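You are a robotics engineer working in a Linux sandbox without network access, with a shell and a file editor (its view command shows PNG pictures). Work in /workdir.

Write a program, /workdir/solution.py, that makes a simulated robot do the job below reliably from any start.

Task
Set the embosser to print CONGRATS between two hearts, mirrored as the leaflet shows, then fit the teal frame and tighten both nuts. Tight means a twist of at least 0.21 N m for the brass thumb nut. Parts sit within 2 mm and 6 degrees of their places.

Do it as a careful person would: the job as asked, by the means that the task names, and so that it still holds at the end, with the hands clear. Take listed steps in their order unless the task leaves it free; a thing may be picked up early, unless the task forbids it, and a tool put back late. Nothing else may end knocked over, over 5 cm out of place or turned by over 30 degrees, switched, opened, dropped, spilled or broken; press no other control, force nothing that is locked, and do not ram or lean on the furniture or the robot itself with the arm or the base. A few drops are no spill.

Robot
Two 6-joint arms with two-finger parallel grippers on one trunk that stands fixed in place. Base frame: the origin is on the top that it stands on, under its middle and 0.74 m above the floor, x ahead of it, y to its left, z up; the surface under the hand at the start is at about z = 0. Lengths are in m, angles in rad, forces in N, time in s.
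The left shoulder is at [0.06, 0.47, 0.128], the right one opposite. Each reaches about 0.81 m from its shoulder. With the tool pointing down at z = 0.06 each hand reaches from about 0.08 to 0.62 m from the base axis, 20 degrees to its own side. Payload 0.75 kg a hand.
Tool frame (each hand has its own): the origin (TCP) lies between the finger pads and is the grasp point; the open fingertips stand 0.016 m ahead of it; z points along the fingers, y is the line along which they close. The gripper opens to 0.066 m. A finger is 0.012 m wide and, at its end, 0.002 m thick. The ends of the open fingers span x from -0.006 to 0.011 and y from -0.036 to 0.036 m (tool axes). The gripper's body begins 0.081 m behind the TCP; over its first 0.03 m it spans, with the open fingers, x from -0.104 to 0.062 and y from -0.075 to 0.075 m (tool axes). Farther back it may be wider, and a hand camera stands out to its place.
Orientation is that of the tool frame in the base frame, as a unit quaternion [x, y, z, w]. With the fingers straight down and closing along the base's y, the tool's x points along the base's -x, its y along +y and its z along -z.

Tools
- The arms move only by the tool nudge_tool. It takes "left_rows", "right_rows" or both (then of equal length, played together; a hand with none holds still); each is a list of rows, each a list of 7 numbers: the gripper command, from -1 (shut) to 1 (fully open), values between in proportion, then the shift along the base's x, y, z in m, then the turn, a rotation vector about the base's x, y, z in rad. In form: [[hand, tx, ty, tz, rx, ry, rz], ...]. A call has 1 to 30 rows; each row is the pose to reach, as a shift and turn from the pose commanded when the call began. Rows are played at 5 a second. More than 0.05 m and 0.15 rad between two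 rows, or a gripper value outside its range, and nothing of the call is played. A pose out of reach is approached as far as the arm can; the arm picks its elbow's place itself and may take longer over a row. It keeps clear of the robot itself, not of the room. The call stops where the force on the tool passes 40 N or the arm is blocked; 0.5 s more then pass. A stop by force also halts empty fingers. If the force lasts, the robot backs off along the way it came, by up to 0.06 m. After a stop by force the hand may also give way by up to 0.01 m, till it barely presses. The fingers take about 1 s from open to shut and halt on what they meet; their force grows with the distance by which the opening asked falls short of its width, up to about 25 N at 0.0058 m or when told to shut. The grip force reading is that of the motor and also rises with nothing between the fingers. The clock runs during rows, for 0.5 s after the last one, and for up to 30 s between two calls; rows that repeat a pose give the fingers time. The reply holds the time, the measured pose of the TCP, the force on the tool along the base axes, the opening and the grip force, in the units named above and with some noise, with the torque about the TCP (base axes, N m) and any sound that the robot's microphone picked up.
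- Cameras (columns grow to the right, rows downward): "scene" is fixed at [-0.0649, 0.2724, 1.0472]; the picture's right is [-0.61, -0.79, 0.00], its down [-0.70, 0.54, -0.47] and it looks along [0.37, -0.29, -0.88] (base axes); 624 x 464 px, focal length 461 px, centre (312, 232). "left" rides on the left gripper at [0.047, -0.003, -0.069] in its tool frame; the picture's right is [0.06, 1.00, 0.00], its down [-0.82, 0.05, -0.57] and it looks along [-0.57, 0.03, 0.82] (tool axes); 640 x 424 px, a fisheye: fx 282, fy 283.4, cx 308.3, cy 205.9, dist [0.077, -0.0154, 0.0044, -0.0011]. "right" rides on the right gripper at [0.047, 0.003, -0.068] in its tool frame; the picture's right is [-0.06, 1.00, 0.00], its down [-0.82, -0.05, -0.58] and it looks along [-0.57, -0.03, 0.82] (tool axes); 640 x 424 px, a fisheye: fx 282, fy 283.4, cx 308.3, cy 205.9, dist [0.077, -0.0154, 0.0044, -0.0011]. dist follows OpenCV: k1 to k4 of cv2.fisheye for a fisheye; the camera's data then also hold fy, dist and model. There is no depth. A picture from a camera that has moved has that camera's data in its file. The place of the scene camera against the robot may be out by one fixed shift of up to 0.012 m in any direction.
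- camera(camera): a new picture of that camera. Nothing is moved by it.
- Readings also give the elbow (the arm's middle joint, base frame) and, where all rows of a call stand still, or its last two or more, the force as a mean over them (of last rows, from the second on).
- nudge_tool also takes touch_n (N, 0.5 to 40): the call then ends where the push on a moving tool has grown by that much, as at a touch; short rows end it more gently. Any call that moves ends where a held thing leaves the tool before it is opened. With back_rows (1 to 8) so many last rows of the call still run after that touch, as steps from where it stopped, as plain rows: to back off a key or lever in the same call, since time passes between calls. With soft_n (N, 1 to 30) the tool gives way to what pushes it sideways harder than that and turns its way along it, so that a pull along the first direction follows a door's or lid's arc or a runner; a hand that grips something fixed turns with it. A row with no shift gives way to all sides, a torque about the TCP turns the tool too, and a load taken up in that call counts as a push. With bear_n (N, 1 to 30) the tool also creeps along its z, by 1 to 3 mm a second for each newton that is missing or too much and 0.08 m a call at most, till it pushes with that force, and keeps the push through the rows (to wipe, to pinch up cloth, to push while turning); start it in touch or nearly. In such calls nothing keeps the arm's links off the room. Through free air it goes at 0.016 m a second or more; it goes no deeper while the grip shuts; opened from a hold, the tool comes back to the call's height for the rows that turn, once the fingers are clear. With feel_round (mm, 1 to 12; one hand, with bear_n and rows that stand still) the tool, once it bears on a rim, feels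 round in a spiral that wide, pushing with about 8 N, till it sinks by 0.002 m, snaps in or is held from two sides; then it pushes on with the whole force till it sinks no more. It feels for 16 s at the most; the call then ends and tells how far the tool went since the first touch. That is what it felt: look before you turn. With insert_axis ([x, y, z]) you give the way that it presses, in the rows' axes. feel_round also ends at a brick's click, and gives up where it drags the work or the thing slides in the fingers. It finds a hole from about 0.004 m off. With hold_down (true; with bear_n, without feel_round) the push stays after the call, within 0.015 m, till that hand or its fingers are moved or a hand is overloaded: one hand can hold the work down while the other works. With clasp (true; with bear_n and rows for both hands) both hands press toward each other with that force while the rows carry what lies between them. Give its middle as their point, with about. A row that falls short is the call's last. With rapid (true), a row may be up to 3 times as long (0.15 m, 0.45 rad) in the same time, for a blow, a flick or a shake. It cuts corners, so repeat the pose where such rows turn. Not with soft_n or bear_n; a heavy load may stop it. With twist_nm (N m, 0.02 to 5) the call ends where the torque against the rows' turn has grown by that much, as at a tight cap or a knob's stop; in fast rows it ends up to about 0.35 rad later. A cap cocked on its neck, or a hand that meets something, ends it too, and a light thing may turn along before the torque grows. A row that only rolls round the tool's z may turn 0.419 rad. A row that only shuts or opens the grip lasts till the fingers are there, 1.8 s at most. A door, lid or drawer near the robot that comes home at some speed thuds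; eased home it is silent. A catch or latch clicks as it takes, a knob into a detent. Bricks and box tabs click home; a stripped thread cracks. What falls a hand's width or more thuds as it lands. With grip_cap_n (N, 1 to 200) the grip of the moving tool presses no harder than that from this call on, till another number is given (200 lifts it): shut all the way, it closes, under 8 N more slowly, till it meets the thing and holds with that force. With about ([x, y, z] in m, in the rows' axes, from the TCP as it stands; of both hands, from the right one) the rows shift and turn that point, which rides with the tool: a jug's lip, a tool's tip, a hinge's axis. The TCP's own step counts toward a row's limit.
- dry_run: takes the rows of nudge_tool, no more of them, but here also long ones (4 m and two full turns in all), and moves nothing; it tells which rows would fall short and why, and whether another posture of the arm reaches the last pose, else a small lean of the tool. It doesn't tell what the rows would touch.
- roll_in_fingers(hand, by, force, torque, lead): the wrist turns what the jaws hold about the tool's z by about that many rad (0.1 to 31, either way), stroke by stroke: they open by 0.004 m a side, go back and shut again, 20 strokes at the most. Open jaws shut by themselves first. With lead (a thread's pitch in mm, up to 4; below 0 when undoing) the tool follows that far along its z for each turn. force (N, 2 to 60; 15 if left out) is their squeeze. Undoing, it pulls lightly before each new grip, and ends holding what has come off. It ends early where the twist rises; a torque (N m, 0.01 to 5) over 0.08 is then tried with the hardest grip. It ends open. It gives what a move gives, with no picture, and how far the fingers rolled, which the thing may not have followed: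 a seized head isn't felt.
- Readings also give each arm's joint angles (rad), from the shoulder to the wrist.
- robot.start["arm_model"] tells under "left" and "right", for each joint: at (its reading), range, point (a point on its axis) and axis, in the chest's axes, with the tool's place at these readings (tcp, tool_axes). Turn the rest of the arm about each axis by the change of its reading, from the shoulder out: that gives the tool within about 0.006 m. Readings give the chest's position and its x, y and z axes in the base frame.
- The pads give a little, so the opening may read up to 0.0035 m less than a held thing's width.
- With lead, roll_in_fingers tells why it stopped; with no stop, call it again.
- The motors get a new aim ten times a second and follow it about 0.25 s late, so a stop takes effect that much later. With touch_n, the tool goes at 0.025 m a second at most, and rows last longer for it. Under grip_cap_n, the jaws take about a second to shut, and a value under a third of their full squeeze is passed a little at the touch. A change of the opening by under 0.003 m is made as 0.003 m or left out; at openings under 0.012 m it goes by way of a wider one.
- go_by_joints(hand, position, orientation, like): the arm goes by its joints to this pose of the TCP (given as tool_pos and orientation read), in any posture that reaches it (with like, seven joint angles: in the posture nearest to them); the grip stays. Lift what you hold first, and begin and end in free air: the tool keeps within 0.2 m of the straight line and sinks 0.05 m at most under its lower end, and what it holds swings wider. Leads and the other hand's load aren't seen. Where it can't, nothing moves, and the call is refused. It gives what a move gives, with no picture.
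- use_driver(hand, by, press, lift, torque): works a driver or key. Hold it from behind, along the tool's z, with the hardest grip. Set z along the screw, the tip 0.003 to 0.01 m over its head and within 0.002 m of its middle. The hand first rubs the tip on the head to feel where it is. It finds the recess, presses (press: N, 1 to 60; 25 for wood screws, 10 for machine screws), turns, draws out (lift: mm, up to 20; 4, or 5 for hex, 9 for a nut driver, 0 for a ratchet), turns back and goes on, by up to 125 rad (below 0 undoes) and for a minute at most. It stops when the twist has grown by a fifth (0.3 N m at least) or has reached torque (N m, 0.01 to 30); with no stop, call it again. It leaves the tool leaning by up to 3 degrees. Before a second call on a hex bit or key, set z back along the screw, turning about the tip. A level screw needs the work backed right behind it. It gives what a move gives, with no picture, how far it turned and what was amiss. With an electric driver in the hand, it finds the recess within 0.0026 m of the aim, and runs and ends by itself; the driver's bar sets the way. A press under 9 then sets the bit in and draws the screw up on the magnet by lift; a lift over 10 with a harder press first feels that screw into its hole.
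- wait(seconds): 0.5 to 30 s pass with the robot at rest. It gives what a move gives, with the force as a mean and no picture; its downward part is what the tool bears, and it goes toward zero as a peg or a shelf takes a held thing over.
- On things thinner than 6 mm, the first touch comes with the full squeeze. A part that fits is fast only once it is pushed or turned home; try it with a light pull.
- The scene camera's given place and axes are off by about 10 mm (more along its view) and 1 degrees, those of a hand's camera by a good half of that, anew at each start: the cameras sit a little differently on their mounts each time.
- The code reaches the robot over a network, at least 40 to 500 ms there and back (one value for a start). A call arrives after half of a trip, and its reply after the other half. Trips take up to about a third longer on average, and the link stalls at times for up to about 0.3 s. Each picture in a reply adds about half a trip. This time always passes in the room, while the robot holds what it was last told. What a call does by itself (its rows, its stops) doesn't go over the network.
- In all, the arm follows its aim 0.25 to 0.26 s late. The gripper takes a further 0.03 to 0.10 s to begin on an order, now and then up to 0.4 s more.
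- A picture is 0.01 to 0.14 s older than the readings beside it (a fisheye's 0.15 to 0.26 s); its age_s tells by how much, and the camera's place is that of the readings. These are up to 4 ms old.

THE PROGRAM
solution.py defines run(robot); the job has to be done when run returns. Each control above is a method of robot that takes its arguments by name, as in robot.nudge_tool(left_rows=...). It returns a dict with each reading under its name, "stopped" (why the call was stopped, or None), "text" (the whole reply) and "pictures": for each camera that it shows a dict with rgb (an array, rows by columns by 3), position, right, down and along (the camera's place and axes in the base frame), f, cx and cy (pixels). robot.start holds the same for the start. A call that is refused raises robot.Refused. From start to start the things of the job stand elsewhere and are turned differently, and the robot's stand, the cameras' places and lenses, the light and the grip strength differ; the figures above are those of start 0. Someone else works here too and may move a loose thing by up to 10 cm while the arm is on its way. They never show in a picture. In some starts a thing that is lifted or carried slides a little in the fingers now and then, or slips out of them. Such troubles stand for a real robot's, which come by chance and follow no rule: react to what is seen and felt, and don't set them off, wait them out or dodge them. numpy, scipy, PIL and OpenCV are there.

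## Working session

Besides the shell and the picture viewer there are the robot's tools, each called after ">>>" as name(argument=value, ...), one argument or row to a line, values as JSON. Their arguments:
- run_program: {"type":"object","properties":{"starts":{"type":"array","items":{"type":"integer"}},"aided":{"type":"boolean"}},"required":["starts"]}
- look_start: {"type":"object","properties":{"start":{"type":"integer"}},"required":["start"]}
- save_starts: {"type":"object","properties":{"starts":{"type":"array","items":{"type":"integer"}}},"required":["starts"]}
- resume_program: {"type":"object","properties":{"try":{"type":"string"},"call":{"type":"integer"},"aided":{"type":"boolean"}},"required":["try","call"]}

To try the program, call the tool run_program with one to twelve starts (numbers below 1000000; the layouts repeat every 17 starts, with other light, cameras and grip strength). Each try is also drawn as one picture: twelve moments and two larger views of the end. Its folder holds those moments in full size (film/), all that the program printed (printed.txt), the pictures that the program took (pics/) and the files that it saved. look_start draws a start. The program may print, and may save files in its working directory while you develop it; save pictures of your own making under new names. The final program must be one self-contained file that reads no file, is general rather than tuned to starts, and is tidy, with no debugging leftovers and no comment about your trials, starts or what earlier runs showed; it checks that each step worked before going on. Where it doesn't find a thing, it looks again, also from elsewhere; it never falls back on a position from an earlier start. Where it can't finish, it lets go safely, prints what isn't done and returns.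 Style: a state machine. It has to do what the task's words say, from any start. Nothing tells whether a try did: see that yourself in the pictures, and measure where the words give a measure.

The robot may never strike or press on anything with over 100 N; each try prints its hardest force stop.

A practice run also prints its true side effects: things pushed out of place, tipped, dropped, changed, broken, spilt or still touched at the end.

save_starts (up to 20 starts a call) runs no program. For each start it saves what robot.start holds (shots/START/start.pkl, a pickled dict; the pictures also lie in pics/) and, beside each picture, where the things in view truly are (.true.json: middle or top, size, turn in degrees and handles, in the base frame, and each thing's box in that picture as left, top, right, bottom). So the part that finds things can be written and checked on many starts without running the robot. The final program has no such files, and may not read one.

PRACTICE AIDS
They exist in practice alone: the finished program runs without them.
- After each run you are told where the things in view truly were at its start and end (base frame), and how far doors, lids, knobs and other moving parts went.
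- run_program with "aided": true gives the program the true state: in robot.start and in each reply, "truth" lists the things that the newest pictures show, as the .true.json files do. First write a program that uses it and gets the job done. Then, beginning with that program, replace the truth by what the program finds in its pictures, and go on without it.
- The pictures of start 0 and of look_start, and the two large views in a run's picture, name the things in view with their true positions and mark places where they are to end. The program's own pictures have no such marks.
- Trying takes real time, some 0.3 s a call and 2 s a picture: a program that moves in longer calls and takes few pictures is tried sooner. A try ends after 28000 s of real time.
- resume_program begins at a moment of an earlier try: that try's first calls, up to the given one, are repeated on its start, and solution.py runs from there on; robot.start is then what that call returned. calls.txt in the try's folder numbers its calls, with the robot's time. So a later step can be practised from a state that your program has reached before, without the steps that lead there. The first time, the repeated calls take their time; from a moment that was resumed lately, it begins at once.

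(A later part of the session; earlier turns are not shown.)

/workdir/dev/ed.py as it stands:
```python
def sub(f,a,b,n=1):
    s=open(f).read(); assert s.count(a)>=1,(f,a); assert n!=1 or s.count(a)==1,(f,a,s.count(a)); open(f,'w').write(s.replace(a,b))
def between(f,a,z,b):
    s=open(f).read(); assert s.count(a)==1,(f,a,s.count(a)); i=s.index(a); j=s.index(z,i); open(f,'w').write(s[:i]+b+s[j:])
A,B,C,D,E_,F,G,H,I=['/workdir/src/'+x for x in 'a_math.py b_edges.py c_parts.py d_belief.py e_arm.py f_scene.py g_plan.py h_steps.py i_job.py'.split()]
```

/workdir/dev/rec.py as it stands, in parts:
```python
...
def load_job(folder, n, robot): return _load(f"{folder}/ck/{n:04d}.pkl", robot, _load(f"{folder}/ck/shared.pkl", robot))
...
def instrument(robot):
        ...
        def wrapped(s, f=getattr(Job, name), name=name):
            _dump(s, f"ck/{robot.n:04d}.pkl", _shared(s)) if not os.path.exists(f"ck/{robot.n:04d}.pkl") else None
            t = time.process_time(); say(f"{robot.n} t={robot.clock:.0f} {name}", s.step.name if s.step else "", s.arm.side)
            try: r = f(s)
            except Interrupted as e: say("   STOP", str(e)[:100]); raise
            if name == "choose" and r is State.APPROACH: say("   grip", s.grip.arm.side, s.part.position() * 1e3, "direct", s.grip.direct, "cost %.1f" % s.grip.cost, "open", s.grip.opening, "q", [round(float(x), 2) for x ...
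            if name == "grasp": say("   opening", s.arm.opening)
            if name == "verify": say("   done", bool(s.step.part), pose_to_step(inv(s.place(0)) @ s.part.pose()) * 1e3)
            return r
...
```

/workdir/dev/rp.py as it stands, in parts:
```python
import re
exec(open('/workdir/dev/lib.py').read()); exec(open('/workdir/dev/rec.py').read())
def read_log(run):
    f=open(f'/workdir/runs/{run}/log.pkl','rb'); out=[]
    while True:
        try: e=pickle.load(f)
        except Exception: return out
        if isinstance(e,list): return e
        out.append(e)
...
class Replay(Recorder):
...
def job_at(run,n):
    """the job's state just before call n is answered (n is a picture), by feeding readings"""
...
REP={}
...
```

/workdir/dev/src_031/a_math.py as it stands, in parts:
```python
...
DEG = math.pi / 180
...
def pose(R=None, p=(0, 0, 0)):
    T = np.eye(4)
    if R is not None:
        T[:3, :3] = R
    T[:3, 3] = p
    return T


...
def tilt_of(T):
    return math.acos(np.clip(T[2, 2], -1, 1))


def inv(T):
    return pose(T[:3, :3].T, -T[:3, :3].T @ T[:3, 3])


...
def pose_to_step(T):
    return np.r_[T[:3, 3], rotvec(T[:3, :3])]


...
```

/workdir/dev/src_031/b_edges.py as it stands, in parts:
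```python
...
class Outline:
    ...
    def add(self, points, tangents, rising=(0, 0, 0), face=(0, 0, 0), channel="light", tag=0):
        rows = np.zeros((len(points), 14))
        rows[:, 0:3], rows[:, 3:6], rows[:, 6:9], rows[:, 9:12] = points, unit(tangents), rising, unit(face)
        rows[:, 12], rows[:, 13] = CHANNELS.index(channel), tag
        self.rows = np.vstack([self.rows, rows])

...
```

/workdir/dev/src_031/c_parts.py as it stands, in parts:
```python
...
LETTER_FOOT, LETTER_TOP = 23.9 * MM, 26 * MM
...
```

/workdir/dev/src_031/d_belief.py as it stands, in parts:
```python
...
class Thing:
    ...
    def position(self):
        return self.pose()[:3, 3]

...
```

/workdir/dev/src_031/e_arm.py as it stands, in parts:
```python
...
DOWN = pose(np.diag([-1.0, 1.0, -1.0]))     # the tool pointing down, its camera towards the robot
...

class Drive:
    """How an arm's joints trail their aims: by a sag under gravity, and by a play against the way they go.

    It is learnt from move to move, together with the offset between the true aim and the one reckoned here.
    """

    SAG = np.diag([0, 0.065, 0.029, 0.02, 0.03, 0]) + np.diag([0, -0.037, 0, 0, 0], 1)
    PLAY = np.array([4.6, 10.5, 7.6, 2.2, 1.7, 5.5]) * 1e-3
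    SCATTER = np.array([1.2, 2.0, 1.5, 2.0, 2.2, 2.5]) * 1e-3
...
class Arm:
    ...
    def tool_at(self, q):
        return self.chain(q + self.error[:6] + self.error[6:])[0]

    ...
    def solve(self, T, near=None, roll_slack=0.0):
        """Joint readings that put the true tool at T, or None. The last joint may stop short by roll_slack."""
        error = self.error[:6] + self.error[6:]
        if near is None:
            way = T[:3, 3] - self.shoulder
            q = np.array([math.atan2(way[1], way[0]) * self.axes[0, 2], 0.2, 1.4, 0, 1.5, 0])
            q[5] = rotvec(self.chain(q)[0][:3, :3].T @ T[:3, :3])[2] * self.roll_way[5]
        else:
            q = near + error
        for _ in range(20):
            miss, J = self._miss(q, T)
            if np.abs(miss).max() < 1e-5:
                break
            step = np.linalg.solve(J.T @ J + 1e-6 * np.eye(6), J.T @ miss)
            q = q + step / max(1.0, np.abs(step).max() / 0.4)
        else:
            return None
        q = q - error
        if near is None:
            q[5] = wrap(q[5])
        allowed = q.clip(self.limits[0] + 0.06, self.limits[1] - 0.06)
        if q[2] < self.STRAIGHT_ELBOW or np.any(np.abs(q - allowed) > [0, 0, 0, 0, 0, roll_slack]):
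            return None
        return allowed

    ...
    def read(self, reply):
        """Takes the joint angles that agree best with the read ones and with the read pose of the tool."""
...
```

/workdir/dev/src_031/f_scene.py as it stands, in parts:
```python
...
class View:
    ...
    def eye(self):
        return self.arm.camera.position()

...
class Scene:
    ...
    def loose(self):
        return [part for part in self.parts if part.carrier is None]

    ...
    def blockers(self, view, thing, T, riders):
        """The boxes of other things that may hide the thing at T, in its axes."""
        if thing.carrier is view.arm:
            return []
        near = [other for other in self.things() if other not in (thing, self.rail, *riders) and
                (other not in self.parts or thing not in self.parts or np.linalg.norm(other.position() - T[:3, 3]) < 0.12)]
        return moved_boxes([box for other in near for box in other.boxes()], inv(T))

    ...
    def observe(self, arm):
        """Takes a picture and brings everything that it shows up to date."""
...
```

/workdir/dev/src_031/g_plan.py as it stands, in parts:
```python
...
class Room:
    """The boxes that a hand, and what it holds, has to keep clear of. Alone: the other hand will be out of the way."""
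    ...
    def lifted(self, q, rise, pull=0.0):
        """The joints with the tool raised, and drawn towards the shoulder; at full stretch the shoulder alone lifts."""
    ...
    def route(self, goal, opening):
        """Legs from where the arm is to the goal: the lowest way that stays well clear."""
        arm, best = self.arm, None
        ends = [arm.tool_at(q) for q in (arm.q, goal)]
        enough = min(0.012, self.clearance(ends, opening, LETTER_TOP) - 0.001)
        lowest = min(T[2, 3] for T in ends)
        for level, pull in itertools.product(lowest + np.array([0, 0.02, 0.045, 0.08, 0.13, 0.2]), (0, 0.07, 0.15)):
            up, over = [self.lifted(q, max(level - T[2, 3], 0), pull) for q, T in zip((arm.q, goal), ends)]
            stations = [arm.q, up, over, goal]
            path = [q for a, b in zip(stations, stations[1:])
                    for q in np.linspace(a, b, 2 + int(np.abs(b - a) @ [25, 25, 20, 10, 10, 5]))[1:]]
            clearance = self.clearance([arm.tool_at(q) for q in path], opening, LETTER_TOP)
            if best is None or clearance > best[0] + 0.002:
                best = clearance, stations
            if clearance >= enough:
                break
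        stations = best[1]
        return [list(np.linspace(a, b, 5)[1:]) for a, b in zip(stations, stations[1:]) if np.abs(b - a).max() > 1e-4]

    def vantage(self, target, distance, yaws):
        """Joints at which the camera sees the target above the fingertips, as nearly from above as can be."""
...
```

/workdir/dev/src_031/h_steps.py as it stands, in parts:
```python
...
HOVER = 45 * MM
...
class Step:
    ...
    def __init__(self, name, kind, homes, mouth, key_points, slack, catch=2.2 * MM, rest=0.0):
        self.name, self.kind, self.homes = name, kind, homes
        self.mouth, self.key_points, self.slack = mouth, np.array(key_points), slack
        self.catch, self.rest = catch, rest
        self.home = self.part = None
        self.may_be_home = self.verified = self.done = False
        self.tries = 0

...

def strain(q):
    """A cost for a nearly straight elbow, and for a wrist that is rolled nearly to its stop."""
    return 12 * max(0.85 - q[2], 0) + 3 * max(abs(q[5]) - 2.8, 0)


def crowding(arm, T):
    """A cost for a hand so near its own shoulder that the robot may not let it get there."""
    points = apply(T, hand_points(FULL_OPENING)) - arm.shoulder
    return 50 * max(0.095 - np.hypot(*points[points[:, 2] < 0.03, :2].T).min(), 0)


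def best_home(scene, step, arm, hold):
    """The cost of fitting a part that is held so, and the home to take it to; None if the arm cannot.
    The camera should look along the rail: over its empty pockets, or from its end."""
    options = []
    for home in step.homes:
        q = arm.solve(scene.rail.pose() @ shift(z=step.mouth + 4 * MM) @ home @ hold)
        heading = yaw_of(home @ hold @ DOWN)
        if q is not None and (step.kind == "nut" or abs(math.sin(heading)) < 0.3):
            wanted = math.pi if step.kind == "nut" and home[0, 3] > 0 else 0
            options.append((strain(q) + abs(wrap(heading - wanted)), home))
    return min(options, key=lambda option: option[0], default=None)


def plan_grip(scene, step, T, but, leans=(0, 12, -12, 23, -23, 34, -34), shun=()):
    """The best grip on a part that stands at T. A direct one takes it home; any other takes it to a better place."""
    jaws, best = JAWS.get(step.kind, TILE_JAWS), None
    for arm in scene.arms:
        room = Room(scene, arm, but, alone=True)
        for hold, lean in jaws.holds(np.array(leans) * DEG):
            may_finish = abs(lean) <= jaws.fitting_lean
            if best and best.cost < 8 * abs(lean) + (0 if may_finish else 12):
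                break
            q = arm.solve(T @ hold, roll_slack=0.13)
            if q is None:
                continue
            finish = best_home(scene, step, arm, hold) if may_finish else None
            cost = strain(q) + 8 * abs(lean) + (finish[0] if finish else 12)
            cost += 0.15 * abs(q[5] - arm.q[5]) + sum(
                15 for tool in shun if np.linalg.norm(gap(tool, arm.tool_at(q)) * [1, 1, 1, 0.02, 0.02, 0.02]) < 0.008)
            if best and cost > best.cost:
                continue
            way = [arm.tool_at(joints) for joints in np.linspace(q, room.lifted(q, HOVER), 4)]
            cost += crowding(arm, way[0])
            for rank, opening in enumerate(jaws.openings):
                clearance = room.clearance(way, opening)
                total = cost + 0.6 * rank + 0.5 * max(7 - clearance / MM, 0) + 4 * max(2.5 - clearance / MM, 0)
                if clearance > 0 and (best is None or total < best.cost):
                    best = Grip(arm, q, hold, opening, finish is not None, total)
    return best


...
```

```bash
cd /workdir; ls runs | tr '\n' ' ' | cut -c1-1500; echo; python3 - <<'EOF'
import glob,re
rows=[]
for f in sorted(glob.glob('runs/0[23]*/trace.txt')):
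    L=open(f).read().split('\n')
    for i,l in enumerate(L):
        m=re.match(r'   grip (\w+) (\[.*?\]) direct (\w+).* q (\[.*\]) cpu',l)
        if m:
            q=eval(m[4]); fold=q[2]+.3*q[4]
            if fold>2.88:
                res='?'
                for k in L[i+1:i+12]:
                    if 'STOP' in k: res='STOP '+k[8:40]; break
                    if 'opening' in k: res='ok'; break
                    if k.startswith('   grip'): res='replan'; break
                rows.append((fold,f.split('/')[1],m[1],m[2],m[3],q,res))
seen=set()
for r in sorted(rows,reverse=True):
    k=(r[1],r[6][:4],round(r[5][5]*2))
    if k in seen: continue
    seen.add(k); print('%.2f'%r[0],*r[1:])
EOF
```

```text
002_start1 003_start0 004_start0 004_start12 004_start4 005_start0 005_start14 005_start2 006_start2 006_start5 007_start2 008_start0 008_start2 009_start0 010_start0 010_start2 010_start5 011_start0 012_start0 013_start0 014_start0 015_start0 016_start0 017_start0 018_start0 019_start0 020_start0 021_start0 021_start1 021_start3 021_start4 022_start0 023_start1 023_start10 023_start11 023_start12 023_start2 023_start3 023_start4 023_start5 023_start6 023_start7 023_start8 023_start9 024_start0 024_start12 024_start13 024_start14 024_start5 024_start8 025_start12 025_start14 025_start5 025_start8 026_start2 027_start2 028_start2 029_start4 030_start4 031_start13 031_start14 031_start15 031_start16 031_start34 031_start36 031_start37 031_start38 031_start40 031_start41 031_start42 031_start44 032_start0 

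3.05 023_start9 right [ 146.  -367.4   -0. ] True [0.84, -0.53, 2.79, 0.04, 0.88, 1.71] STOP the right arm fell short
3.05 023_start9 right [ 145.7 -367.3   -0. ] True [0.88, -0.52, 2.79, 0.04, 0.88, -1.4] STOP the right arm fell short
3.04 023_start9 right [ 145.9 -366.9   -0.1] False [0.86, -0.51, 2.78, 0.03, 0.88, 0.15] STOP the right arm fell short
3.03 031_start34 right [ 162.  -389.5   -0.3] False [0.4, -0.42, 2.74, 0.23, 0.95, -2.35] STOP the right arm fell short
3.02 031_start38 right [ 115.2 -335.5   -0.1] True [1.19, -0.47, 2.76, 0.01, 0.86, -1.85] STOP the right arm fell short
3.02 031_start34 right [ 162.3 -389.5   -0. ] False [0.38, -0.4, 2.73, 0.22, 0.95, 0.77] STOP the right arm fell short
3.02 021_start0 right [ 161.5 -390.4   -0. ] False [0.37, -0.41, 2.73, 0.23, 0.95, 0.77] replan
3.01 031_start38 right [ 115.4 -335.9   -0. ] True [1.15, -0.46, 2.75, 0.02, 0.86, 1.25] STOP the right arm fell short
3.01 023_start4 right [ 112.3 -337.1   -0. ] True [1.21, -0.49, 2.74, 0.01, 0.89, -1.84] STOP the right arm fell short
3.01 021_start4 right [ 112.9 -337.5   -0. ] True [1.2, -0.49, 2.74, 0.01, 0.89, -1.86] replan
3.00 031_start38 right [ 115.8 -335.2   -0.2] False [1.17, -0.45, 2.75, 0.01, 0.85, -0.32] ok
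3.00 031_start13 right [ 203.6 -449.3   -0. ] True [0.09, -0.46, 2.74, 0.11, 0.87, -0.18] ok
3.00 023_start4 right [ 112.7 -336.5   -0. ] True [1.17, -0.47, 2.73, 0.02, 0.89, 1.25] STOP the right arm fell short
3.00 021_start4 right [ 113.4 -337.4   -0. ] True [1.16, -0.48, 2.73, 0.01, 0.89, 1.25] replan
3.00 023_start9 right [ 212.9 -474.2   -0.1] True [-0.03, -0.44, 2.74, 0.03, 0.85, -2.04] STOP the right arm fell short
2.99 021_start4 right [ 114.7 -338.1   -0. ] False [1.17, -0.47, 2.73, 0.01, 0.88, -0.3] ok
2.99 021_start4 right [ 114.6 -337.6   -0. ] False [1.17, -0.47, 2.73, 0.01, 0.88, -0.3] replan
2.98 031_start14 right [ 160.5 -357.8    0. ] True [0.88, -0.44, 2.73, -0.08, 0.85, -1.31] STOP the right arm fell short
2.98 031_start14 right [ 160.5 -357.    -0. ] True [0.85, -0.44, 2.73, -0.07, 0.85, 1.8] STOP the right arm fell short
2.98 031_start14 right [ 160.5 -356.9   -0.1] False [0.86, -0.43, 2.73, -0.07, 0.85, 0.23] ok
2.98 025_start14 right [ 160.5 -357.6    0. ] True [0.88, -0.44, 2.73, -0.07, 0.85, -1.32] STOP the right arm fell short
2.98 025_start14 right [ 160.5 -356.7   -0. ] True [0.85, -0.44, 2.73, -0.07, 0.85, 1.8] STOP the right arm fell short
2.98 023_start9 right [ 213.2 -473.8   -0.3] False [-0.03, -0.43, 2.73, 0.04, 0.85, -0.44] STOP the right arm fell short
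2.98 023_start9 right [ 213.1 -474.    -0.2] True [-0.06, -0.43, 2.73, 0.04, 0.85, 1.11] STOP the right arm fell short
2.98 023_start4 right [ 118.5 -336.4   -0. ] False [1.16, -0.46, 2.72, 0.02, 0.88, -0.32] ok
2.98 023_start7 right [ 211.  -427.8   -0.3] False [0.26, -0.43, 2.73, -0.0, 0.84, 2.37] STOP the right arm fell short
2.98 023_start7 right [ 210.2 -427.8   -0.1] True [0.29, -0.43, 2.73, -0.0, 0.83, -2.29] STOP the right arm fell short
2.98 031_start41 right [ 209.7 -428.4    0.1] False [0.26, -0.44, 2.72, -0.0, 0.85, 2.41] STOP the right arm fell short
2.98 031_start41 right [ 209.1 -426.7   -0. ] True [0.3, -0.44, 2.72, -0.0, 0.85, -2.28] STOP the right arm fell short
2.98 025_start14 right [ 160.4 -356.9   -0.1] False [0.86, -0.43, 2.72, -0.07, 0.85, 0.24] ok
2.97 031_start34 right [ 162.1 -389.6   -0.2] False [0.77, -0.34, 2.68, -0.05, 0.98, -0.24] STOP the right arm fell short
2.97 021_start0 right [ 161.6 -390.2   -0. ] False [0.76, -0.34, 2.68, -0.04, 0.98, -0.23] ok
2.97 023_start7 right [ 210.8 -427.7   -0.3] False [0.29, -0.41, 2.72, -0.0, 0.83, -0.73] STOP the right arm fell short
2.97 023_start7 right [ 209.6 -428.2   -0. ] True [0.26, -0.42, 2.72, -0.0, 0.83, 0.83] STOP the right arm fell short
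2.96 031_start41 right [ 209.3 -427.7   -0. ] True [0.27, -0.42, 2.71, -0.0, 0.85, 0.86] STOP the right arm fell short
2.96 031_start41 right [ 211.  -429.1    0. ] False [0.28, -0.42, 2.71, -0.01, 0.84, -0.71] STOP the right arm fell short
2.94 031_start42 right [ 226.6 -443.9    0. ] True [0.17, -0.38, 2.7, -0.02, 0.8, -2.59] ok
2.94 025_start8 right [ 226.5 -443.7    0. ] True [0.17, -0.38, 2.7, -0.02, 0.8, -2.61] ok
2.94 031_start34 right [ 162.4 -389.4   -0.4] False [0.11, -0.09, 2.59, 0.37, 1.16, 0.41] STOP the right arm fell short
2.93 023_start8 right [ 226.4 -444.     0.1] True [0.17, -0.38, 2.69, -0.02, 0.81, -2.62] ok
2.92 031_start34 right [ 164.9 -337.3   -0. ] True [0.87, -0.37, 2.68, 0.04, 0.81, 1.59] ok
2.92 021_start0 right [ 164.6 -337.9    0. ] True [0.87, -0.37, 2.68, 0.04, 0.81, 1.6] ok
2.91 031_start16 right [ 222.9 -438.1    0. ] True [0.19, -0.37, 2.67, 0.07, 0.8, 0.41] ok
2.91 023_start5 right [ 235.1 -456.2   -0. ] True [0.08, -0.34, 2.66, 0.05, 0.82, -1.39] ok
2.90 031_start44 right [ 166. -327.   -0.] True [0.96, -0.32, 2.65, -0.07, 0.85, -1.22] ok
2.90 023_start10 right [ 166.6 -326.9   -0. ] True [0.96, -0.32, 2.65, -0.07, 0.84, -1.22] ok
2.89 023_start9 right [ 145.7 -366.8   -0.1] False [0.81, -0.14, 2.55, 0.07, 1.14, 0.09] ok
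```

```bash
cd /workdir; python3 - <<'EOF'
exec(open('dev/ed.py').read())
sub(E_,'''class Drive:''','''def fold_margin(q):
    """How much farther an arm may fold before the gripper's body meets the upper arm."""
    return min(2.99 - 0.3 * q[4] - 0.06 * (math.sin(q[5]) ** 2 + abs(q[3])), 2.77) - q[2]


class Drive:''')
sub(E_,'''        if q[2] < self.STRAIGHT_ELBOW or np.any(np.abs(q - allowed) > [0, 0, 0, 0, 0, roll_slack]):''',
'''        if q[2] < self.STRAIGHT_ELBOW or fold_margin(allowed) < 0.01 or np.any(np.abs(q - allowed) > np.eye(6)[5] * roll_slack):''')
between(H,'def strain(q):','def best_home','''def strain(q):
    """A cost for a nearly straight elbow, a tightly folded one, and a wrist that is rolled nearly to its stop."""
    return 12 * max(0.85 - q[2], 0) + 600 * max(0.06 - fold_margin(q), 0) + 3 * max(abs(q[5]) - 2.8, 0)


''')
sub(H,'''            cost += crowding(arm, way[0])
''','')
sub(H,"leans=(0, 12, -12, 23, -23, 34, -34), shun","leans=(0, 12, -12, 23, -23, 34, -34, 42, -42), shun")
between(G,'        ends = [arm.tool_at(q) for q in (arm.q, goal)]','        stations = best[1]','''        ends = [arm.tool_at(q) for q in (arm.q, goal)]

        def least_room(path):
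            return min(self.clearance([arm.tool_at(q) for q in path], opening, LETTER_TOP), *(fold_margin(q) / 4 for q in path))

        enough = min(0.012, least_room([arm.q, goal]) - 0.001)
        lowest = min(T[2, 3] for T in ends)
        for level, pull in itertools.product(lowest + np.array([0, 0.02, 0.045, 0.08, 0.13, 0.2]), (0, 0.07, 0.15)):
            up, over = [self.lifted(q, max(level - T[2, 3], 0), pull) for q, T in zip((arm.q, goal), ends)]
            stations = [arm.q, up, over, goal]
            clearance = least_room([q for a, b in zip(stations, stations[1:])
                                    for q in np.linspace(a, b, 2 + int(np.abs(b - a) @ [25, 25, 20, 10, 10, 5]))[1:]])
            if best is None or clearance > best[0] + 0.002:
                best = clearance, stations
            if clearance >= enough:
                break
''')
EOF
cat > dev/t54.py <<'EOF'
import sys; sys.path.insert(0,'/workdir/dev')
from rp import *
import glob
for f in sorted(glob.glob('runs/0[23][13]_*/trace.txt')):
    if '021' in f: continue
    L=open(f).read().split('\n'); run=f.split('/')[1]; done=set()
    for i,l in enumerate(L):
        m=re.match(r'   grip (\w+) (\[.*?\]) direct (\w+).* q (\[.*\]) cpu',l)
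        if m:
            q=eval(m[4]); fold=q[2]+.3*q[4]
            j=i-1
            while L[j][0]==' ': j-=1
            n=int(L[j].split()[0])
            if fold>2.88:
                try: job=load_job('runs/'+run,n,Replay.__new__(Replay))
                except Exception as e: print(run,n,'load',e); continue
                for st in job.steps: st.__dict__.setdefault('verified',False)
                step=next(s for s in job.steps if not s.done)
                if step.name in done: continue
                done.add(step.name)
                p=eval(re.sub(r'\s+',',',m[2].replace('[ ','[').replace(' ]',']')))
                part=min(job.scene.loose(),key=lambda t:np.linalg.norm(t.position()*1e3-p))
                t=time.time(); g=plan_grip(job.scene,step,part.pose(),[part])
                if g: 
                    R=Room(job.scene,g.arm,[part]); h=R.lifted(g.q,HOVER)
                    print(run,n,step.name,'was %.2f'%fold,'->',g.direct,'cost %.1f'%g.cost,'lean %.0f'%(tilt_of(g.hold@DOWN)/DEG),g.opening,'margin %.3f %.3f'%(fold_margin(g.q),fold_margin(h)),'hover',(g.arm.tool_at(h)-g.arm.tool_at(g.q))[:3,3]*1e3,'%.1fs'%(time.time()-t))
                else: print(run,n,step.name,'NONE')
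EOF
python3 dev/t54.py
```

```text
023_start10 195 tile 8 (T) was 2.90 -> False cost 12.3 lean 0 0.038 margin 0.080 0.102 hover [-0. -0. 45.] 0.2s
023_start4 70 tile 3 (O) was 3.00 -> False cost 14.1 lean 12 0.038 margin 0.075 0.094 hover [-0. -0. 45.] 0.2s
023_start5 59 tile 2 (C) was 2.91 -> False cost 12.2 lean 0 0.038 margin 0.085 0.108 hover [-0. -0. 45.] 0.2s
023_start7 60 tile 2 (C) was 2.97 -> False cost 14.1 lean 12 0.038 margin 0.065 0.084 hover [-0. -0. 45.] 0.2s
023_start8 211 tile 8 (T) was 2.93 -> True cost 6.8 lean 0 0.038 margin 0.054 0.078 hover [-0. -0. 45.] 0.2s
023_start9 123 tile 6 (R) was 3.05 -> False cost 15.6 lean 23 0.038 margin 0.091 0.101 hover [-0. -0. 45.] 0.4s
023_start9 352 tile 10 (heart) was 3.00 -> False cost 14.1 lean 12 0.038 margin 0.069 0.088 hover [-0. -0. 45.] 0.3s
031_start13 150 tile 6 (R) was 3.00 -> False cost 15.0 lean 12 0.038 margin 0.058 0.077 hover [-0. -0. 45.] 0.2s
031_start14 184 tile 8 (T) was 2.98 -> False cost 14.0 lean 12 0.038 margin 0.086 0.104 hover [-0. -0. 45.] 0.3s
031_start16 400 tile 8 (T) was 2.91 -> True cost 3.4 lean 0 0.038 margin 0.061 0.085 hover [-0. -0. 45.] 0.2s
031_start34 176 tile 6 (R) was 2.92 -> False cost 12.4 lean 0 0.038 margin 0.070 0.094 hover [-0. -0. 45.] 0.1s
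031_start34 214 tile 8 (T) was 2.97 -> False cost 15.6 lean 23 0.038 margin 0.070 0.080 hover [-0. -0. 45.] 0.3s
031_start38 73 tile 3 (O) was 3.01 -> False cost 14.1 lean 12 0.038 margin 0.061 0.079 hover [-0. -0. 45.] 0.3s
031_start41 56 tile 2 (C) was 2.96 -> False cost 14.0 lean 12 0.038 margin 0.067 0.086 hover [-0. -0. 45.] 0.3s
031_start42 181 tile 8 (T) was 2.94 -> True cost 11.4 lean 0 0.038 margin 0.047 0.071 hover [-0. -0. 45.] 0.3s
031_start44 211 tile 8 (T) was 2.90 -> False cost 12.3 lean 0 0.038 margin 0.081 0.104 hover [-0. -0. 45.] 0.2s
```

```bash
cd /workdir; awk '$1+0>=60 && $1+0<=180 || /^   /' runs/031_start15/trace.txt | awk '/^6[0-9] /{p=1} /^18[0-9] /{p=0} p' | cut -c1-190 | head -120
```

```text
60 t=180 verify tile 1 (heart) right
   pic 61 right rail:89/89 frame:64/73 ♥:95/97 parts CnNSRG[O][E]TA[P]n♥
   done True [ 0.7 -0.1 -0.3  1.3 -4.8  8.6]
61 t=180 choose tile 1 (heart) right
   grip right [251.1  20.5   0.1] direct True cost 4.5 open 0.038 q [1.16, 0.7, 1.19, 0.07, 1.27, -2.99] cpu 0.3
61 t=180 approach tile 2 (C) right
   pic 65 right rail:7/55! frame:41/154! parts [C]nNSRGOETAPn♥
65 t=197 grasp tile 2 (C) right
   opening 0.0179
71 t=211 choose tile 2 (C) right
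71 t=211 carry tile 2 (C) right
   pic 73 right rail:144/164 frame:75/81 C:59/69 ♥:95/97 parts nNSRG[O][E]TAPn♥ held [1.3 0.  1.  1.8 7.7 2.5]
73 t=218 seat tile 2 (C) right
   pic 75 right rail:148/178 frame:63/72 C:59/70 ♥:90/96 parts nNSRGO[E]TAPn♥ held [  3.9  -0.4   3.1 -20.5 -58.3  25.4]
   pic 77 right rail:155/178 frame:68/70 C:56/70 ♥:91/96 parts nNSRGO[E]TAPn♥ held [  4.1  -0.5   3.4 -23.  -60.4  26.9]
   turn 78 [23.] got [ 0.5 24.2 -0.9 -1.  -2.2  0.4] at [  0.2  -0.9   2.7 -18.   -2.3  -0.8]
78 t=229 release tile 2 (C) right
   turn 79 [10.4] got [ 0.3  2.7 -2.4 -0.4  1.8 -0.4] at [  0.1  -0.6   2.5 -19.7  -3.6   0.1]
81 t=235 verify tile 2 (C) right
   pic 82 right rail:183/200 frame:70/77 C:44/91! ♥:97/102 parts nNSRG[O][E]TAPn♥
   pic 84 right rail:115/131 frame:100/121 C:55/113! ♥:91/106 parts nNSRGOETA[P]n♥
   pic 86 right rail:93/95 frame:158/177 C:58/118! ♥:98/104 parts nNSRG[O]ETAPn♥
   pic 87 right rail:93/95 frame:152/176 C:58/118! ♥:95/104 parts nNSRG[O]ETAPn♥
   done False [-0.  0. -0.  0.  0.  0.]
87 t=246 choose tile 2 (C) right
87 t=246 search tile 2 (C) right
   pic 89 right rail:226/240 frame:58/70 ♥:98/112 parts nNSRGOE[T][A][P]n♥[C]
89 t=255 choose tile 2 (C) right
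   grip right [ 308.4 -321.1   12.6] direct True cost 2.2 open 0.038 q [0.5, -0.01, 2.27, 0.07, 0.9, 1.9] cpu 0.2
89 t=255 approach tile 2 (C) right
   pic 92 right rail:122/122 frame:62/77 ♥:79/84 parts nNSRG[O][E]TA[P]n♥
92 t=263 choose tile 2 (C) right
92 t=263 search tile 2 (C) right
   pic 94 right rail:202/205 frame:89/122 ♥:102/105 parts nNSRGOE[T][A][P]n♥[C]
94 t=269 choose tile 2 (C) right
   grip right [ 308.1 -320.5   13.7] direct True cost 4.8 open 0.038 q [0.52, -0.01, 2.26, 0.07, 0.91, -1.16] cpu 0.3
94 t=269 approach tile 2 (C) right
   pic 97 right rail:196/218 frame:75/80 ♥:93/98 parts nNSRG[O][E]TAPn♥[C]
97 t=278 grasp tile 2 (C) right
   opening 0.0179
100 t=288 choose tile 2 (C) right
100 t=288 carry tile 2 (C) right
   pic 102 right rail:151/170 frame:76/81 ♥:92/96 C:47/75 parts nNSRG[O][E]TAPn♥ held [ -4.3   0.1  -1.   -5.7 140.5   5.6]
102 t=290 seat tile 2 (C) right
   pic 104 right rail:132/165 frame:74/78 ♥:45/94! C:31/75! parts nNSRG[O][E]TAPn♥ held [ -4.3   0.1  -1.   -5.7 140.5   5.6]
   pic 106 right rail:131/166 frame:65/77 ♥:50/94! C:26/73! parts nNSRG[O]ETAPn♥ held [ -4.3   0.1  -1.   -5.8 140.6   5.7]
   pic 108 right rail:135/165 frame:66/77 ♥:51/94! C:30/74! parts nNSRG[O]ETAPn♥ held [ -4.3   0.1  -1.   -5.8 140.6   5.7]
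   pic 110 right rail:132/166 frame:68/77 ♥:50/94! C:31/73! parts nNSRG[O]ETAPn♥ held [ -4.3   0.1  -1.   -5.8 140.7   5.7]
   pic 112 right rail:130/166 frame:72/77 ♥:40/95! C:27/75! parts nNSRG[O]ETAPn♥ held [ -4.3   0.1  -1.   -5.8 140.7   5.7]
   pic 114 right rail:131/166 frame:73/76 ♥:48/95! C:31/74! parts nNSRG[O]ETAPn♥ held [ -4.3   0.1  -1.   -5.8 140.7   5.7]
   pic 116 right rail:134/165 frame:73/76 ♥:53/94! C:31/73! parts nNSRG[O][E]TAPn♥ held [ -4.3   0.1  -1.   -5.8 140.8   5.7]
   pic 118 right rail:135/166 frame:75/76 ♥:50/95! C:30/74! parts nNSRG[O][E]TAPn♥ held [ -4.3   0.1  -1.   -5.8 140.8   5.7]
   pic 120 right rail:130/166 frame:73/76 ♥:47/94! C:29/75! parts nNSRG[O][E]TAPn♥ held [ -4.3   0.1  -1.   -5.7 140.8   5.6]
   pic 122 right rail:132/166 frame:76/76 ♥:54/95! C:31/75! parts nNSRG[O][E]TAPn♥ held [ -4.3   0.1  -1.   -5.7 140.8   5.6]
   turn 123 [-24.4   0.   21.4] got [  1.3   3.7   3.8 -12.   -3.3  15.5] at [-3.8  1.1 11.8 11.8 -0.8 -0.5]
   turn 124 [-13.6  -2.4   7.5] got [ 0.8 -0.8 -0.6 -5.2  0.2  8.8] at [-3.2  1.4 12.1 13.1 -4.3 -5.2]
   turn 125 [-9.9 -1.8  0.6] got [  6.3   0.7  -1.5 -13.6  -1.9  10.8] at [ -2.9   2.2  12.1  18.2 -13.6  -1.5]
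   turn 126 [-7.   1.3  2.9] got [ 2.  -0.2  0.  -5.2 -1.3  5.1] at [ -2.6   2.5  12.1  20.5 -17.   -1.5]
   turn 127 [-5.   2.3  1.8] got [  0.2  -0.6  -0.  -17.7   1.4   7. ] at [  0.3   3.1  12.   23.9 -30.3   2.7]
   turn 128 [12.5  0.9 -4.8] got [ 0.4  0.2 -0.1 -0.3  4.6  1.5] at [  0.6   2.1  11.9  19.3 -31.8   2.3]
   turn 129 [12.1 -3.7 -5.3] got [-0.9  0.3 -0.   8.8 -4.4 -8.6] at [ -0.9   2.8  12.   21.9 -24.2   4.2]
   turn 130 [4.8 1.1 1.4] got [ 0.3 -0.1 -0.3  1.6 -0.6 -0.3] at [ -1.4   2.9  12.1  22.4 -22.7   3.7]
   turn 131 [33.7] got [-0.  33.2  0.1  8.1 -3.6 -6.8] at [ -1.7   0.    2.6  -6.6 -27.3   5.6]
131 t=351 release tile 2 (C) right
   turn 132 [10.5] got [ 2.2  8.9 -0.9  2.4 -3.2 -0.1] at [ -2.6  -0.2   0.3 -11.6 -27.5   6.2]
134 t=358 verify tile 2 (C) right
   pic 135 right rail:185/202 frame:79/80 ♥:90/95 C:38/86! parts nNSRG[O][E]TAPn♥
   pic 137 right rail:115/129 frame:99/117 ♥:82/106 C:41/109! parts nNSRGOETA[P]n♥
   pic 139 right rail:88/90 frame:161/179 ♥:105/107 C:40/118! parts nNSRG[O]ETAPn♥
   pic 140 right rail:90/92 frame:158/177 ♥:106/107 C:40/118! parts nNSRG[O]ETAPn♥
   done False [-0.  0. -0. -0.  0.  0.]
140 t=369 choose tile 2 (C) right
140 t=369 search tile 2 (C) right
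   pic 142 right rail:201/217 frame:62/82 ♥:97/114 parts nNSRGOE[T][A][P]n♥
142 t=378 choose tile 2 (C) right
142 t=378 search tile 2 (C) right
   pic 144 right rail:159/169 frame:120/166 ♥:91/104 parts nNSRGOET[A][P]n♥
144 t=382 choose tile 2 (C) right
144 t=382 search tile 2 (C) right
   pic 146 right rail:119/136 frame:61/75 ♥:62/85 parts nNS[R]GOE[T]APn♥
146 t=387 choose tile 2 (C) right
146 t=387 search tile 2 (C) right
   pic 148 right rail:82/91 frame:30/30 ♥:74/101 parts nNSRGOETAPn♥
148 t=393 choose tile 2 (C) right
148 t=393 search tile 2 (C) right
   pic 150 right rail:179/190 frame:38/48 parts nNSRGOETAPn♥
150 t=400 choose tile 2 (C) right
150 t=400 search tile 2 (C) right
   pic 152 right rail:77/114 frame:34/34 ♥:11/18! parts nNSRGOETAPn♥
152 t=406 choose tile 2 (C) right
152 t=406 search tile 2 (C) right
   pic 154 right rail:64/74 frame:49/50 parts nNSRGOETAPn♥
154 t=411 choose tile 2 (C) right
154 t=411 search tile 2 (C) right
   pic 156 right rail:43/85! frame:58/132! parts n[N]SR[G]OETAPn♥
156 t=417 choose tile 2 (C) right
156 t=417 search tile 2 (C) right
   pic 158 right frame:11/11! parts nNSRGOETAPn♥
158 t=425 choose tile 2 (C) right
158 t=425 search tile 2 (C) right
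   pic 161 right  parts nNSRGOE[T]APn♥
161 t=437 choose tile 2 (C) right
161 t=437 search tile 2 (C) right
   pic 163 right rail:94/186 frame:21/25! ♥:78/102 parts nNSRGOETAPn♥
163 t=445 choose tile 2 (C) right
163 t=445 search tile 2 (C) right
163 t=445 choose tile 2 (C) right
163 t=445 search tile 2 (C) right
   pic 166 left rail:69/71 frame:125/126 parts [n]NSRGOETAPn[♥]
166 t=457 choose tile 2 (C) left
166 t=457 search tile 2 (C) left
166 t=457 choose tile 2 (C) left
166 t=457 search tile 2 (C) left
   pic 169 right rail:113/154 frame:52/61 parts nNSR[G][O][E]TA[P]n♥
169 t=468 choose tile 2 (C) right
169 t=468 search tile 2 (C) right
169 t=468 choose tile 2 (C) right
169 t=468 search tile 2 (C) right
   pic 171 right  parts nNSRGOETAPn♥
171 t=476 choose tile 2 (C) right
```

```bash
cd /workdir; python3 dev/rp.py 031_start15 2 "(190,90,450,320)" 4 73 75 77 82 -84 -89 -97 102 104 -122 -135 -139
```

```text
(no output)
```

View /workdir/dev/a.png

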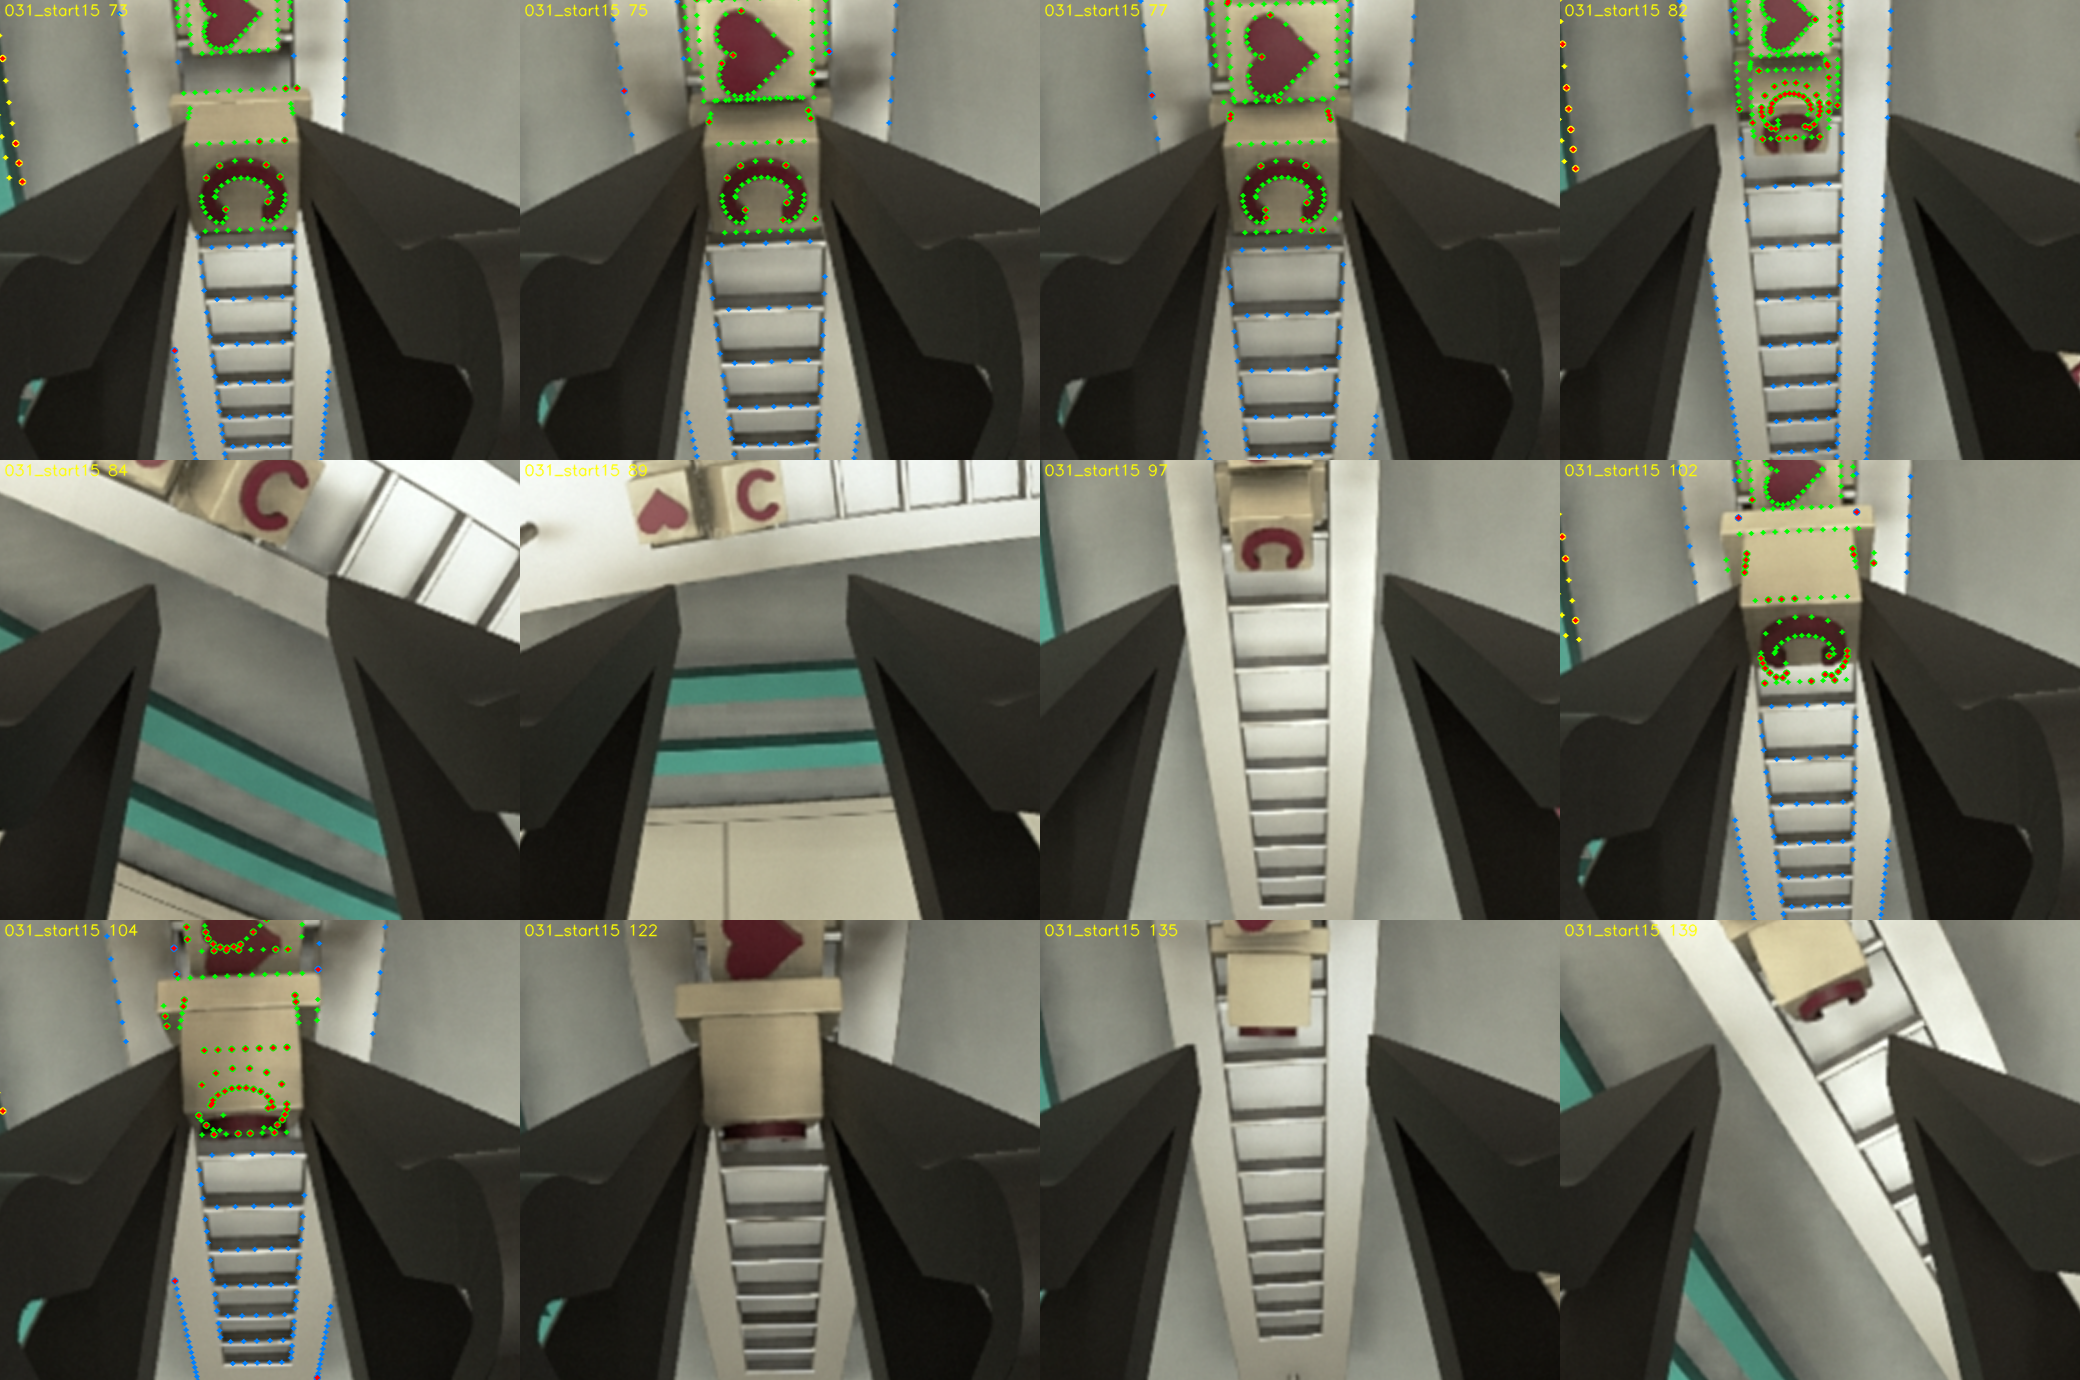

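```bash
cd /workdir; python3 - <<'EOF'
exec(open('dev/ed.py').read())
sub(F,'''        if thing.carrier is view.arm:
            return []
''','')
EOF
cat > dev/t55.py <<'EOF'
import sys; sys.path.insert(0,'/workdir/dev')
from rp import *
import glob
np.set_printoptions(precision=1,suppress=True)
runs=sorted(glob.glob('runs/031_*/trace.txt'))+sorted(glob.glob('runs/023_*/trace.txt'))
for f in runs[int(sys.argv[1])::2]:
    L=open(f).read().split('\n'); run=f.split('/')[1]; prev=None
    for l in L:
        if 'opening' in l: prev=None
        m=re.match(r'   pic (\d+) (.*) parts .* held \[(.*)\]',l)
        if not m: continue
        h=np.array(m[3].split(),float); n=int(m[1])
        if run=='031_start15' and n>100: continue
        if prev is not None and (np.abs(h-prev)[:3].max()>1.2 or np.abs(h-prev)[3:].max()>22):
            try:
                job,R,arm=job_at(run,n); b=pose_to_step(inv(job.grip.hold@job.part.local))*1e3
                v=job.scene.observe(arm); a=pose_to_step(inv(job.grip.hold@job.part.local))*1e3; ft=v.attempts[job.part]
                print(run,n,job.part.kind,'old',h-prev,'new',a-b,f'{ft.count}/{len(ft.error)}',flush=True)
            except Exception as e: print(run,n,'err',repr(e)[:80])
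        prev=h
    REP.clear()
EOF
(python3 dev/t55.py 0 > /tmp/a0 &) ; python3 dev/t55.py 1 > /tmp/a1; sleep 20; cat /tmp/a0 /tmp/a1 | sort | cut -c1-150
```

```text
023_start4 113 O old [  1.9   0.1  -1.6   8.8 -33.1   1.4] new [  1.9   0.1  -1.6   8.7 -33.1   1.4] 71/81
023_start8 224 T old [   2.2    0.1    0.4    3.8 -103.1   -3.8] new [   2.2    0.1    0.4    3.8 -103.    -3.8] 62/73
031_start13 162 R old [ 1.5 -0.3  1.9 -4.2 -9.5 -6. ] new [-0.1  0.  -0.   1.6  0.  -0.4] 56/67
031_start15 75 C old [  2.6  -0.4   2.1 -22.3 -66.   22.9] new [ 0.   0.  -0.2 -0.4 -3.7  0.1] 45/56
031_start16 173 N old [  3.5  -0.9  -3.2 -25.6 -32.9  -8.5] new [  3.5  -0.8  -3.2 -25.6 -32.9  -8.5] 58/77
031_start16 182 N old [  4.6   0.2  -2.   34.2 -89.    5.8] new [  4.6   0.2  -2.   33.7 -88.9   5.4] 60/78
031_start16 411 T old [  1.2  -0.3  -0.4 -16.2 -71.9   6.3] new [ -0.3   0.1  -0.8  -0.6 -11.7  -1.1] 45/54
031_start36 479 nut old [-0.1  0.1 -0.2  7.  34.6 -0.1] new [-0.1  0.  -0.1  7.  34.7 -0.1] 57/64
031_start41 235 A old [  2.2  -0.2  -2.3  -9.4 -16.6  -3.5] new [  2.2  -0.1  -2.3  -9.6 -16.5  -3.5] 67/76
```

```bash
cd /workdir; awk '/^171 /{p=1} /^19[0-9] /{p=0} p' runs/031_start15/trace.txt | cut -c1-150 | head -30; python3 - <<'EOF'
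import sys; sys.path.insert(0,'/workdir/dev')
from rp import *
L=read_log('031_start15')
for n in range(172,180):
    nm,k,r=L[n]
    print(n,nm,list(k)[:1],len(list(k.values())[0]),r.get('stopped'),r.get('left_tool_pos'),r.get('left_wrist_force'),r.get('left_joint angles'))
for t in L[0][2]['truth']: print(t['name'],t['centre'],t.get('size'),t.get('yaw'))
EOF
```

```text
171 t=476 choose tile 2 (C) right
171 t=476 search tile 2 (C) right
   pic 173 right  parts nNSRGOETAPn♥
173 t=484 choose tile 2 (C) right
173 t=484 search tile 2 (C) right
   pic 175 right rail:188/194 frame:86/119 ♥:108/110 parts nNSRGOE[T][A][P]n♥
175 t=488 choose tile 2 (C) right
175 t=488 search tile 2 (C) right
175 t=488 choose tile 2 (C) right
175 t=488 search tile 2 (C) right
   STOP stopped in row 15 (left hand): the force on the tool passed its limit at 43 N (the readings are from
177 t=498 recover tile 2 (C) left
   pic 179 left  parts nNSRGOETAPn♥[♥]
179 t=499 choose tile 2 (C) left
179 t=499 search tile 2 (C) left
179 t=499 choose tile 2 (C) left
179 t=499 search tile 2 (C) left
   pic 182 right frame:81/81 parts nNSRGOETAP[n]♥♥
182 t=509 choose tile 2 (C) right
182 t=509 search tile 2 (C) right
182 t=509 choose tile 2 (C) right
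182 t=509 search tile 2 (C) right
182 t=509 choose tile 2 (C) right
182 t=509 search tile 2 (C) right
   pic 184 right rail:44/184! frame:62/69 parts nNSRGOETAP[n]♥♥
184 t=515 choose tile 2 (C) right
184 t=515 search tile 2 (C) right
   pic 187 left  parts nNSRGOETAPn♥♥
187 t=528 choose tile 2 (C) left
187 t=528 search tile 2 (C) left
172 nudge_tool ['right_rows'] 30 None [0.3103, 0.4744, 0.2688] [1.9, 0.4, -0.1] [0.049, -0.374, 0.0, 1.813, -0.082, 1.67, -0.079]
173 camera ['camera'] 5 None None None None
174 nudge_tool ['right_rows'] 12 None [0.3102, 0.4745, 0.2688] [2.1, 0.0, 1.4] [0.047, -0.374, 0.0, 1.815, -0.082, 1.67, -0.079]
175 camera ['camera'] 5 None None None None
176 nudge_tool ['right_rows'] 13 None [0.3101, 0.4746, 0.2688] [2.2, 0.3, 0.5] [0.047, -0.374, 0.0, 1.815, -0.082, 1.67, -0.079]
177 nudge_tool ['left_rows'] 21 stopped in row 15 (left hand): the force on the tool passed its limit at 43 N (the readings are from after the stop); the commanded pose is now the measured one [0.3146, 0.3059, 0.1408] [-4.7, 1.5, -1.6] [0.253, -0.41, 0.0, 2.433, 0.744, 0.78, 0.194]
178 nudge_tool ['left_rows'] 2 None [0.3144, 0.306, 0.1408] [-3.6, 1.9, -2.3] [0.253, -0.41, 0.0, 2.431, 0.742, 0.782, 0.194]
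179 camera ['camera'] 4 None None None None
embosser rail [0.301, -0.255, 0.021] [0.324, 0.056, 0.042] -85.0
heart tile [0.257, 0.139, 0.013] [0.018, 0.027, 0.026] -81.0
letter c tile [0.256, 0.019, 0.013] [0.018, 0.027, 0.026] 59.0
letter o tile [0.191, -0.317, 0.013] [0.018, 0.027, 0.026] 135.0
letter n tile [0.106, -0.187, 0.013] [0.018, 0.027, 0.026] -40.0
letter g tile [0.082, -0.312, 0.013] [0.018, 0.027, 0.026] 160.0
letter r tile [0.189, -0.221, 0.013] [0.018, 0.027, 0.026] 7.0
letter a tile [0.316, -0.526, 0.013] [0.018, 0.027, 0.026] 85.0
letter t tile [0.253, -0.526, 0.013] [0.018, 0.027, 0.026] -31.0
letter s tile [0.159, -0.159, 0.013] [0.018, 0.027, 0.026] 10.0
heart tile [0.208, -0.074, 0.013] [0.018, 0.027, 0.026] 141.0
clamp frame [0.399, -0.279, 0.005] [0.32, 0.044, 0.01] -90.0
brass thumb nut [0.346, 0.04, 0.009] [0.028, 0.028, 0.018] 71.0
brass thumb nut [0.469, -0.502, 0.009] [0.028, 0.028, 0.018] -147.0
idle roller [0.379, 0.554, 0.061] [0.03, 0.03, 0.11] -90.0
paper crimper leaflet [0.539, 0.375, 0.133] [0.42, 0.193, 0.265] -90.0
```

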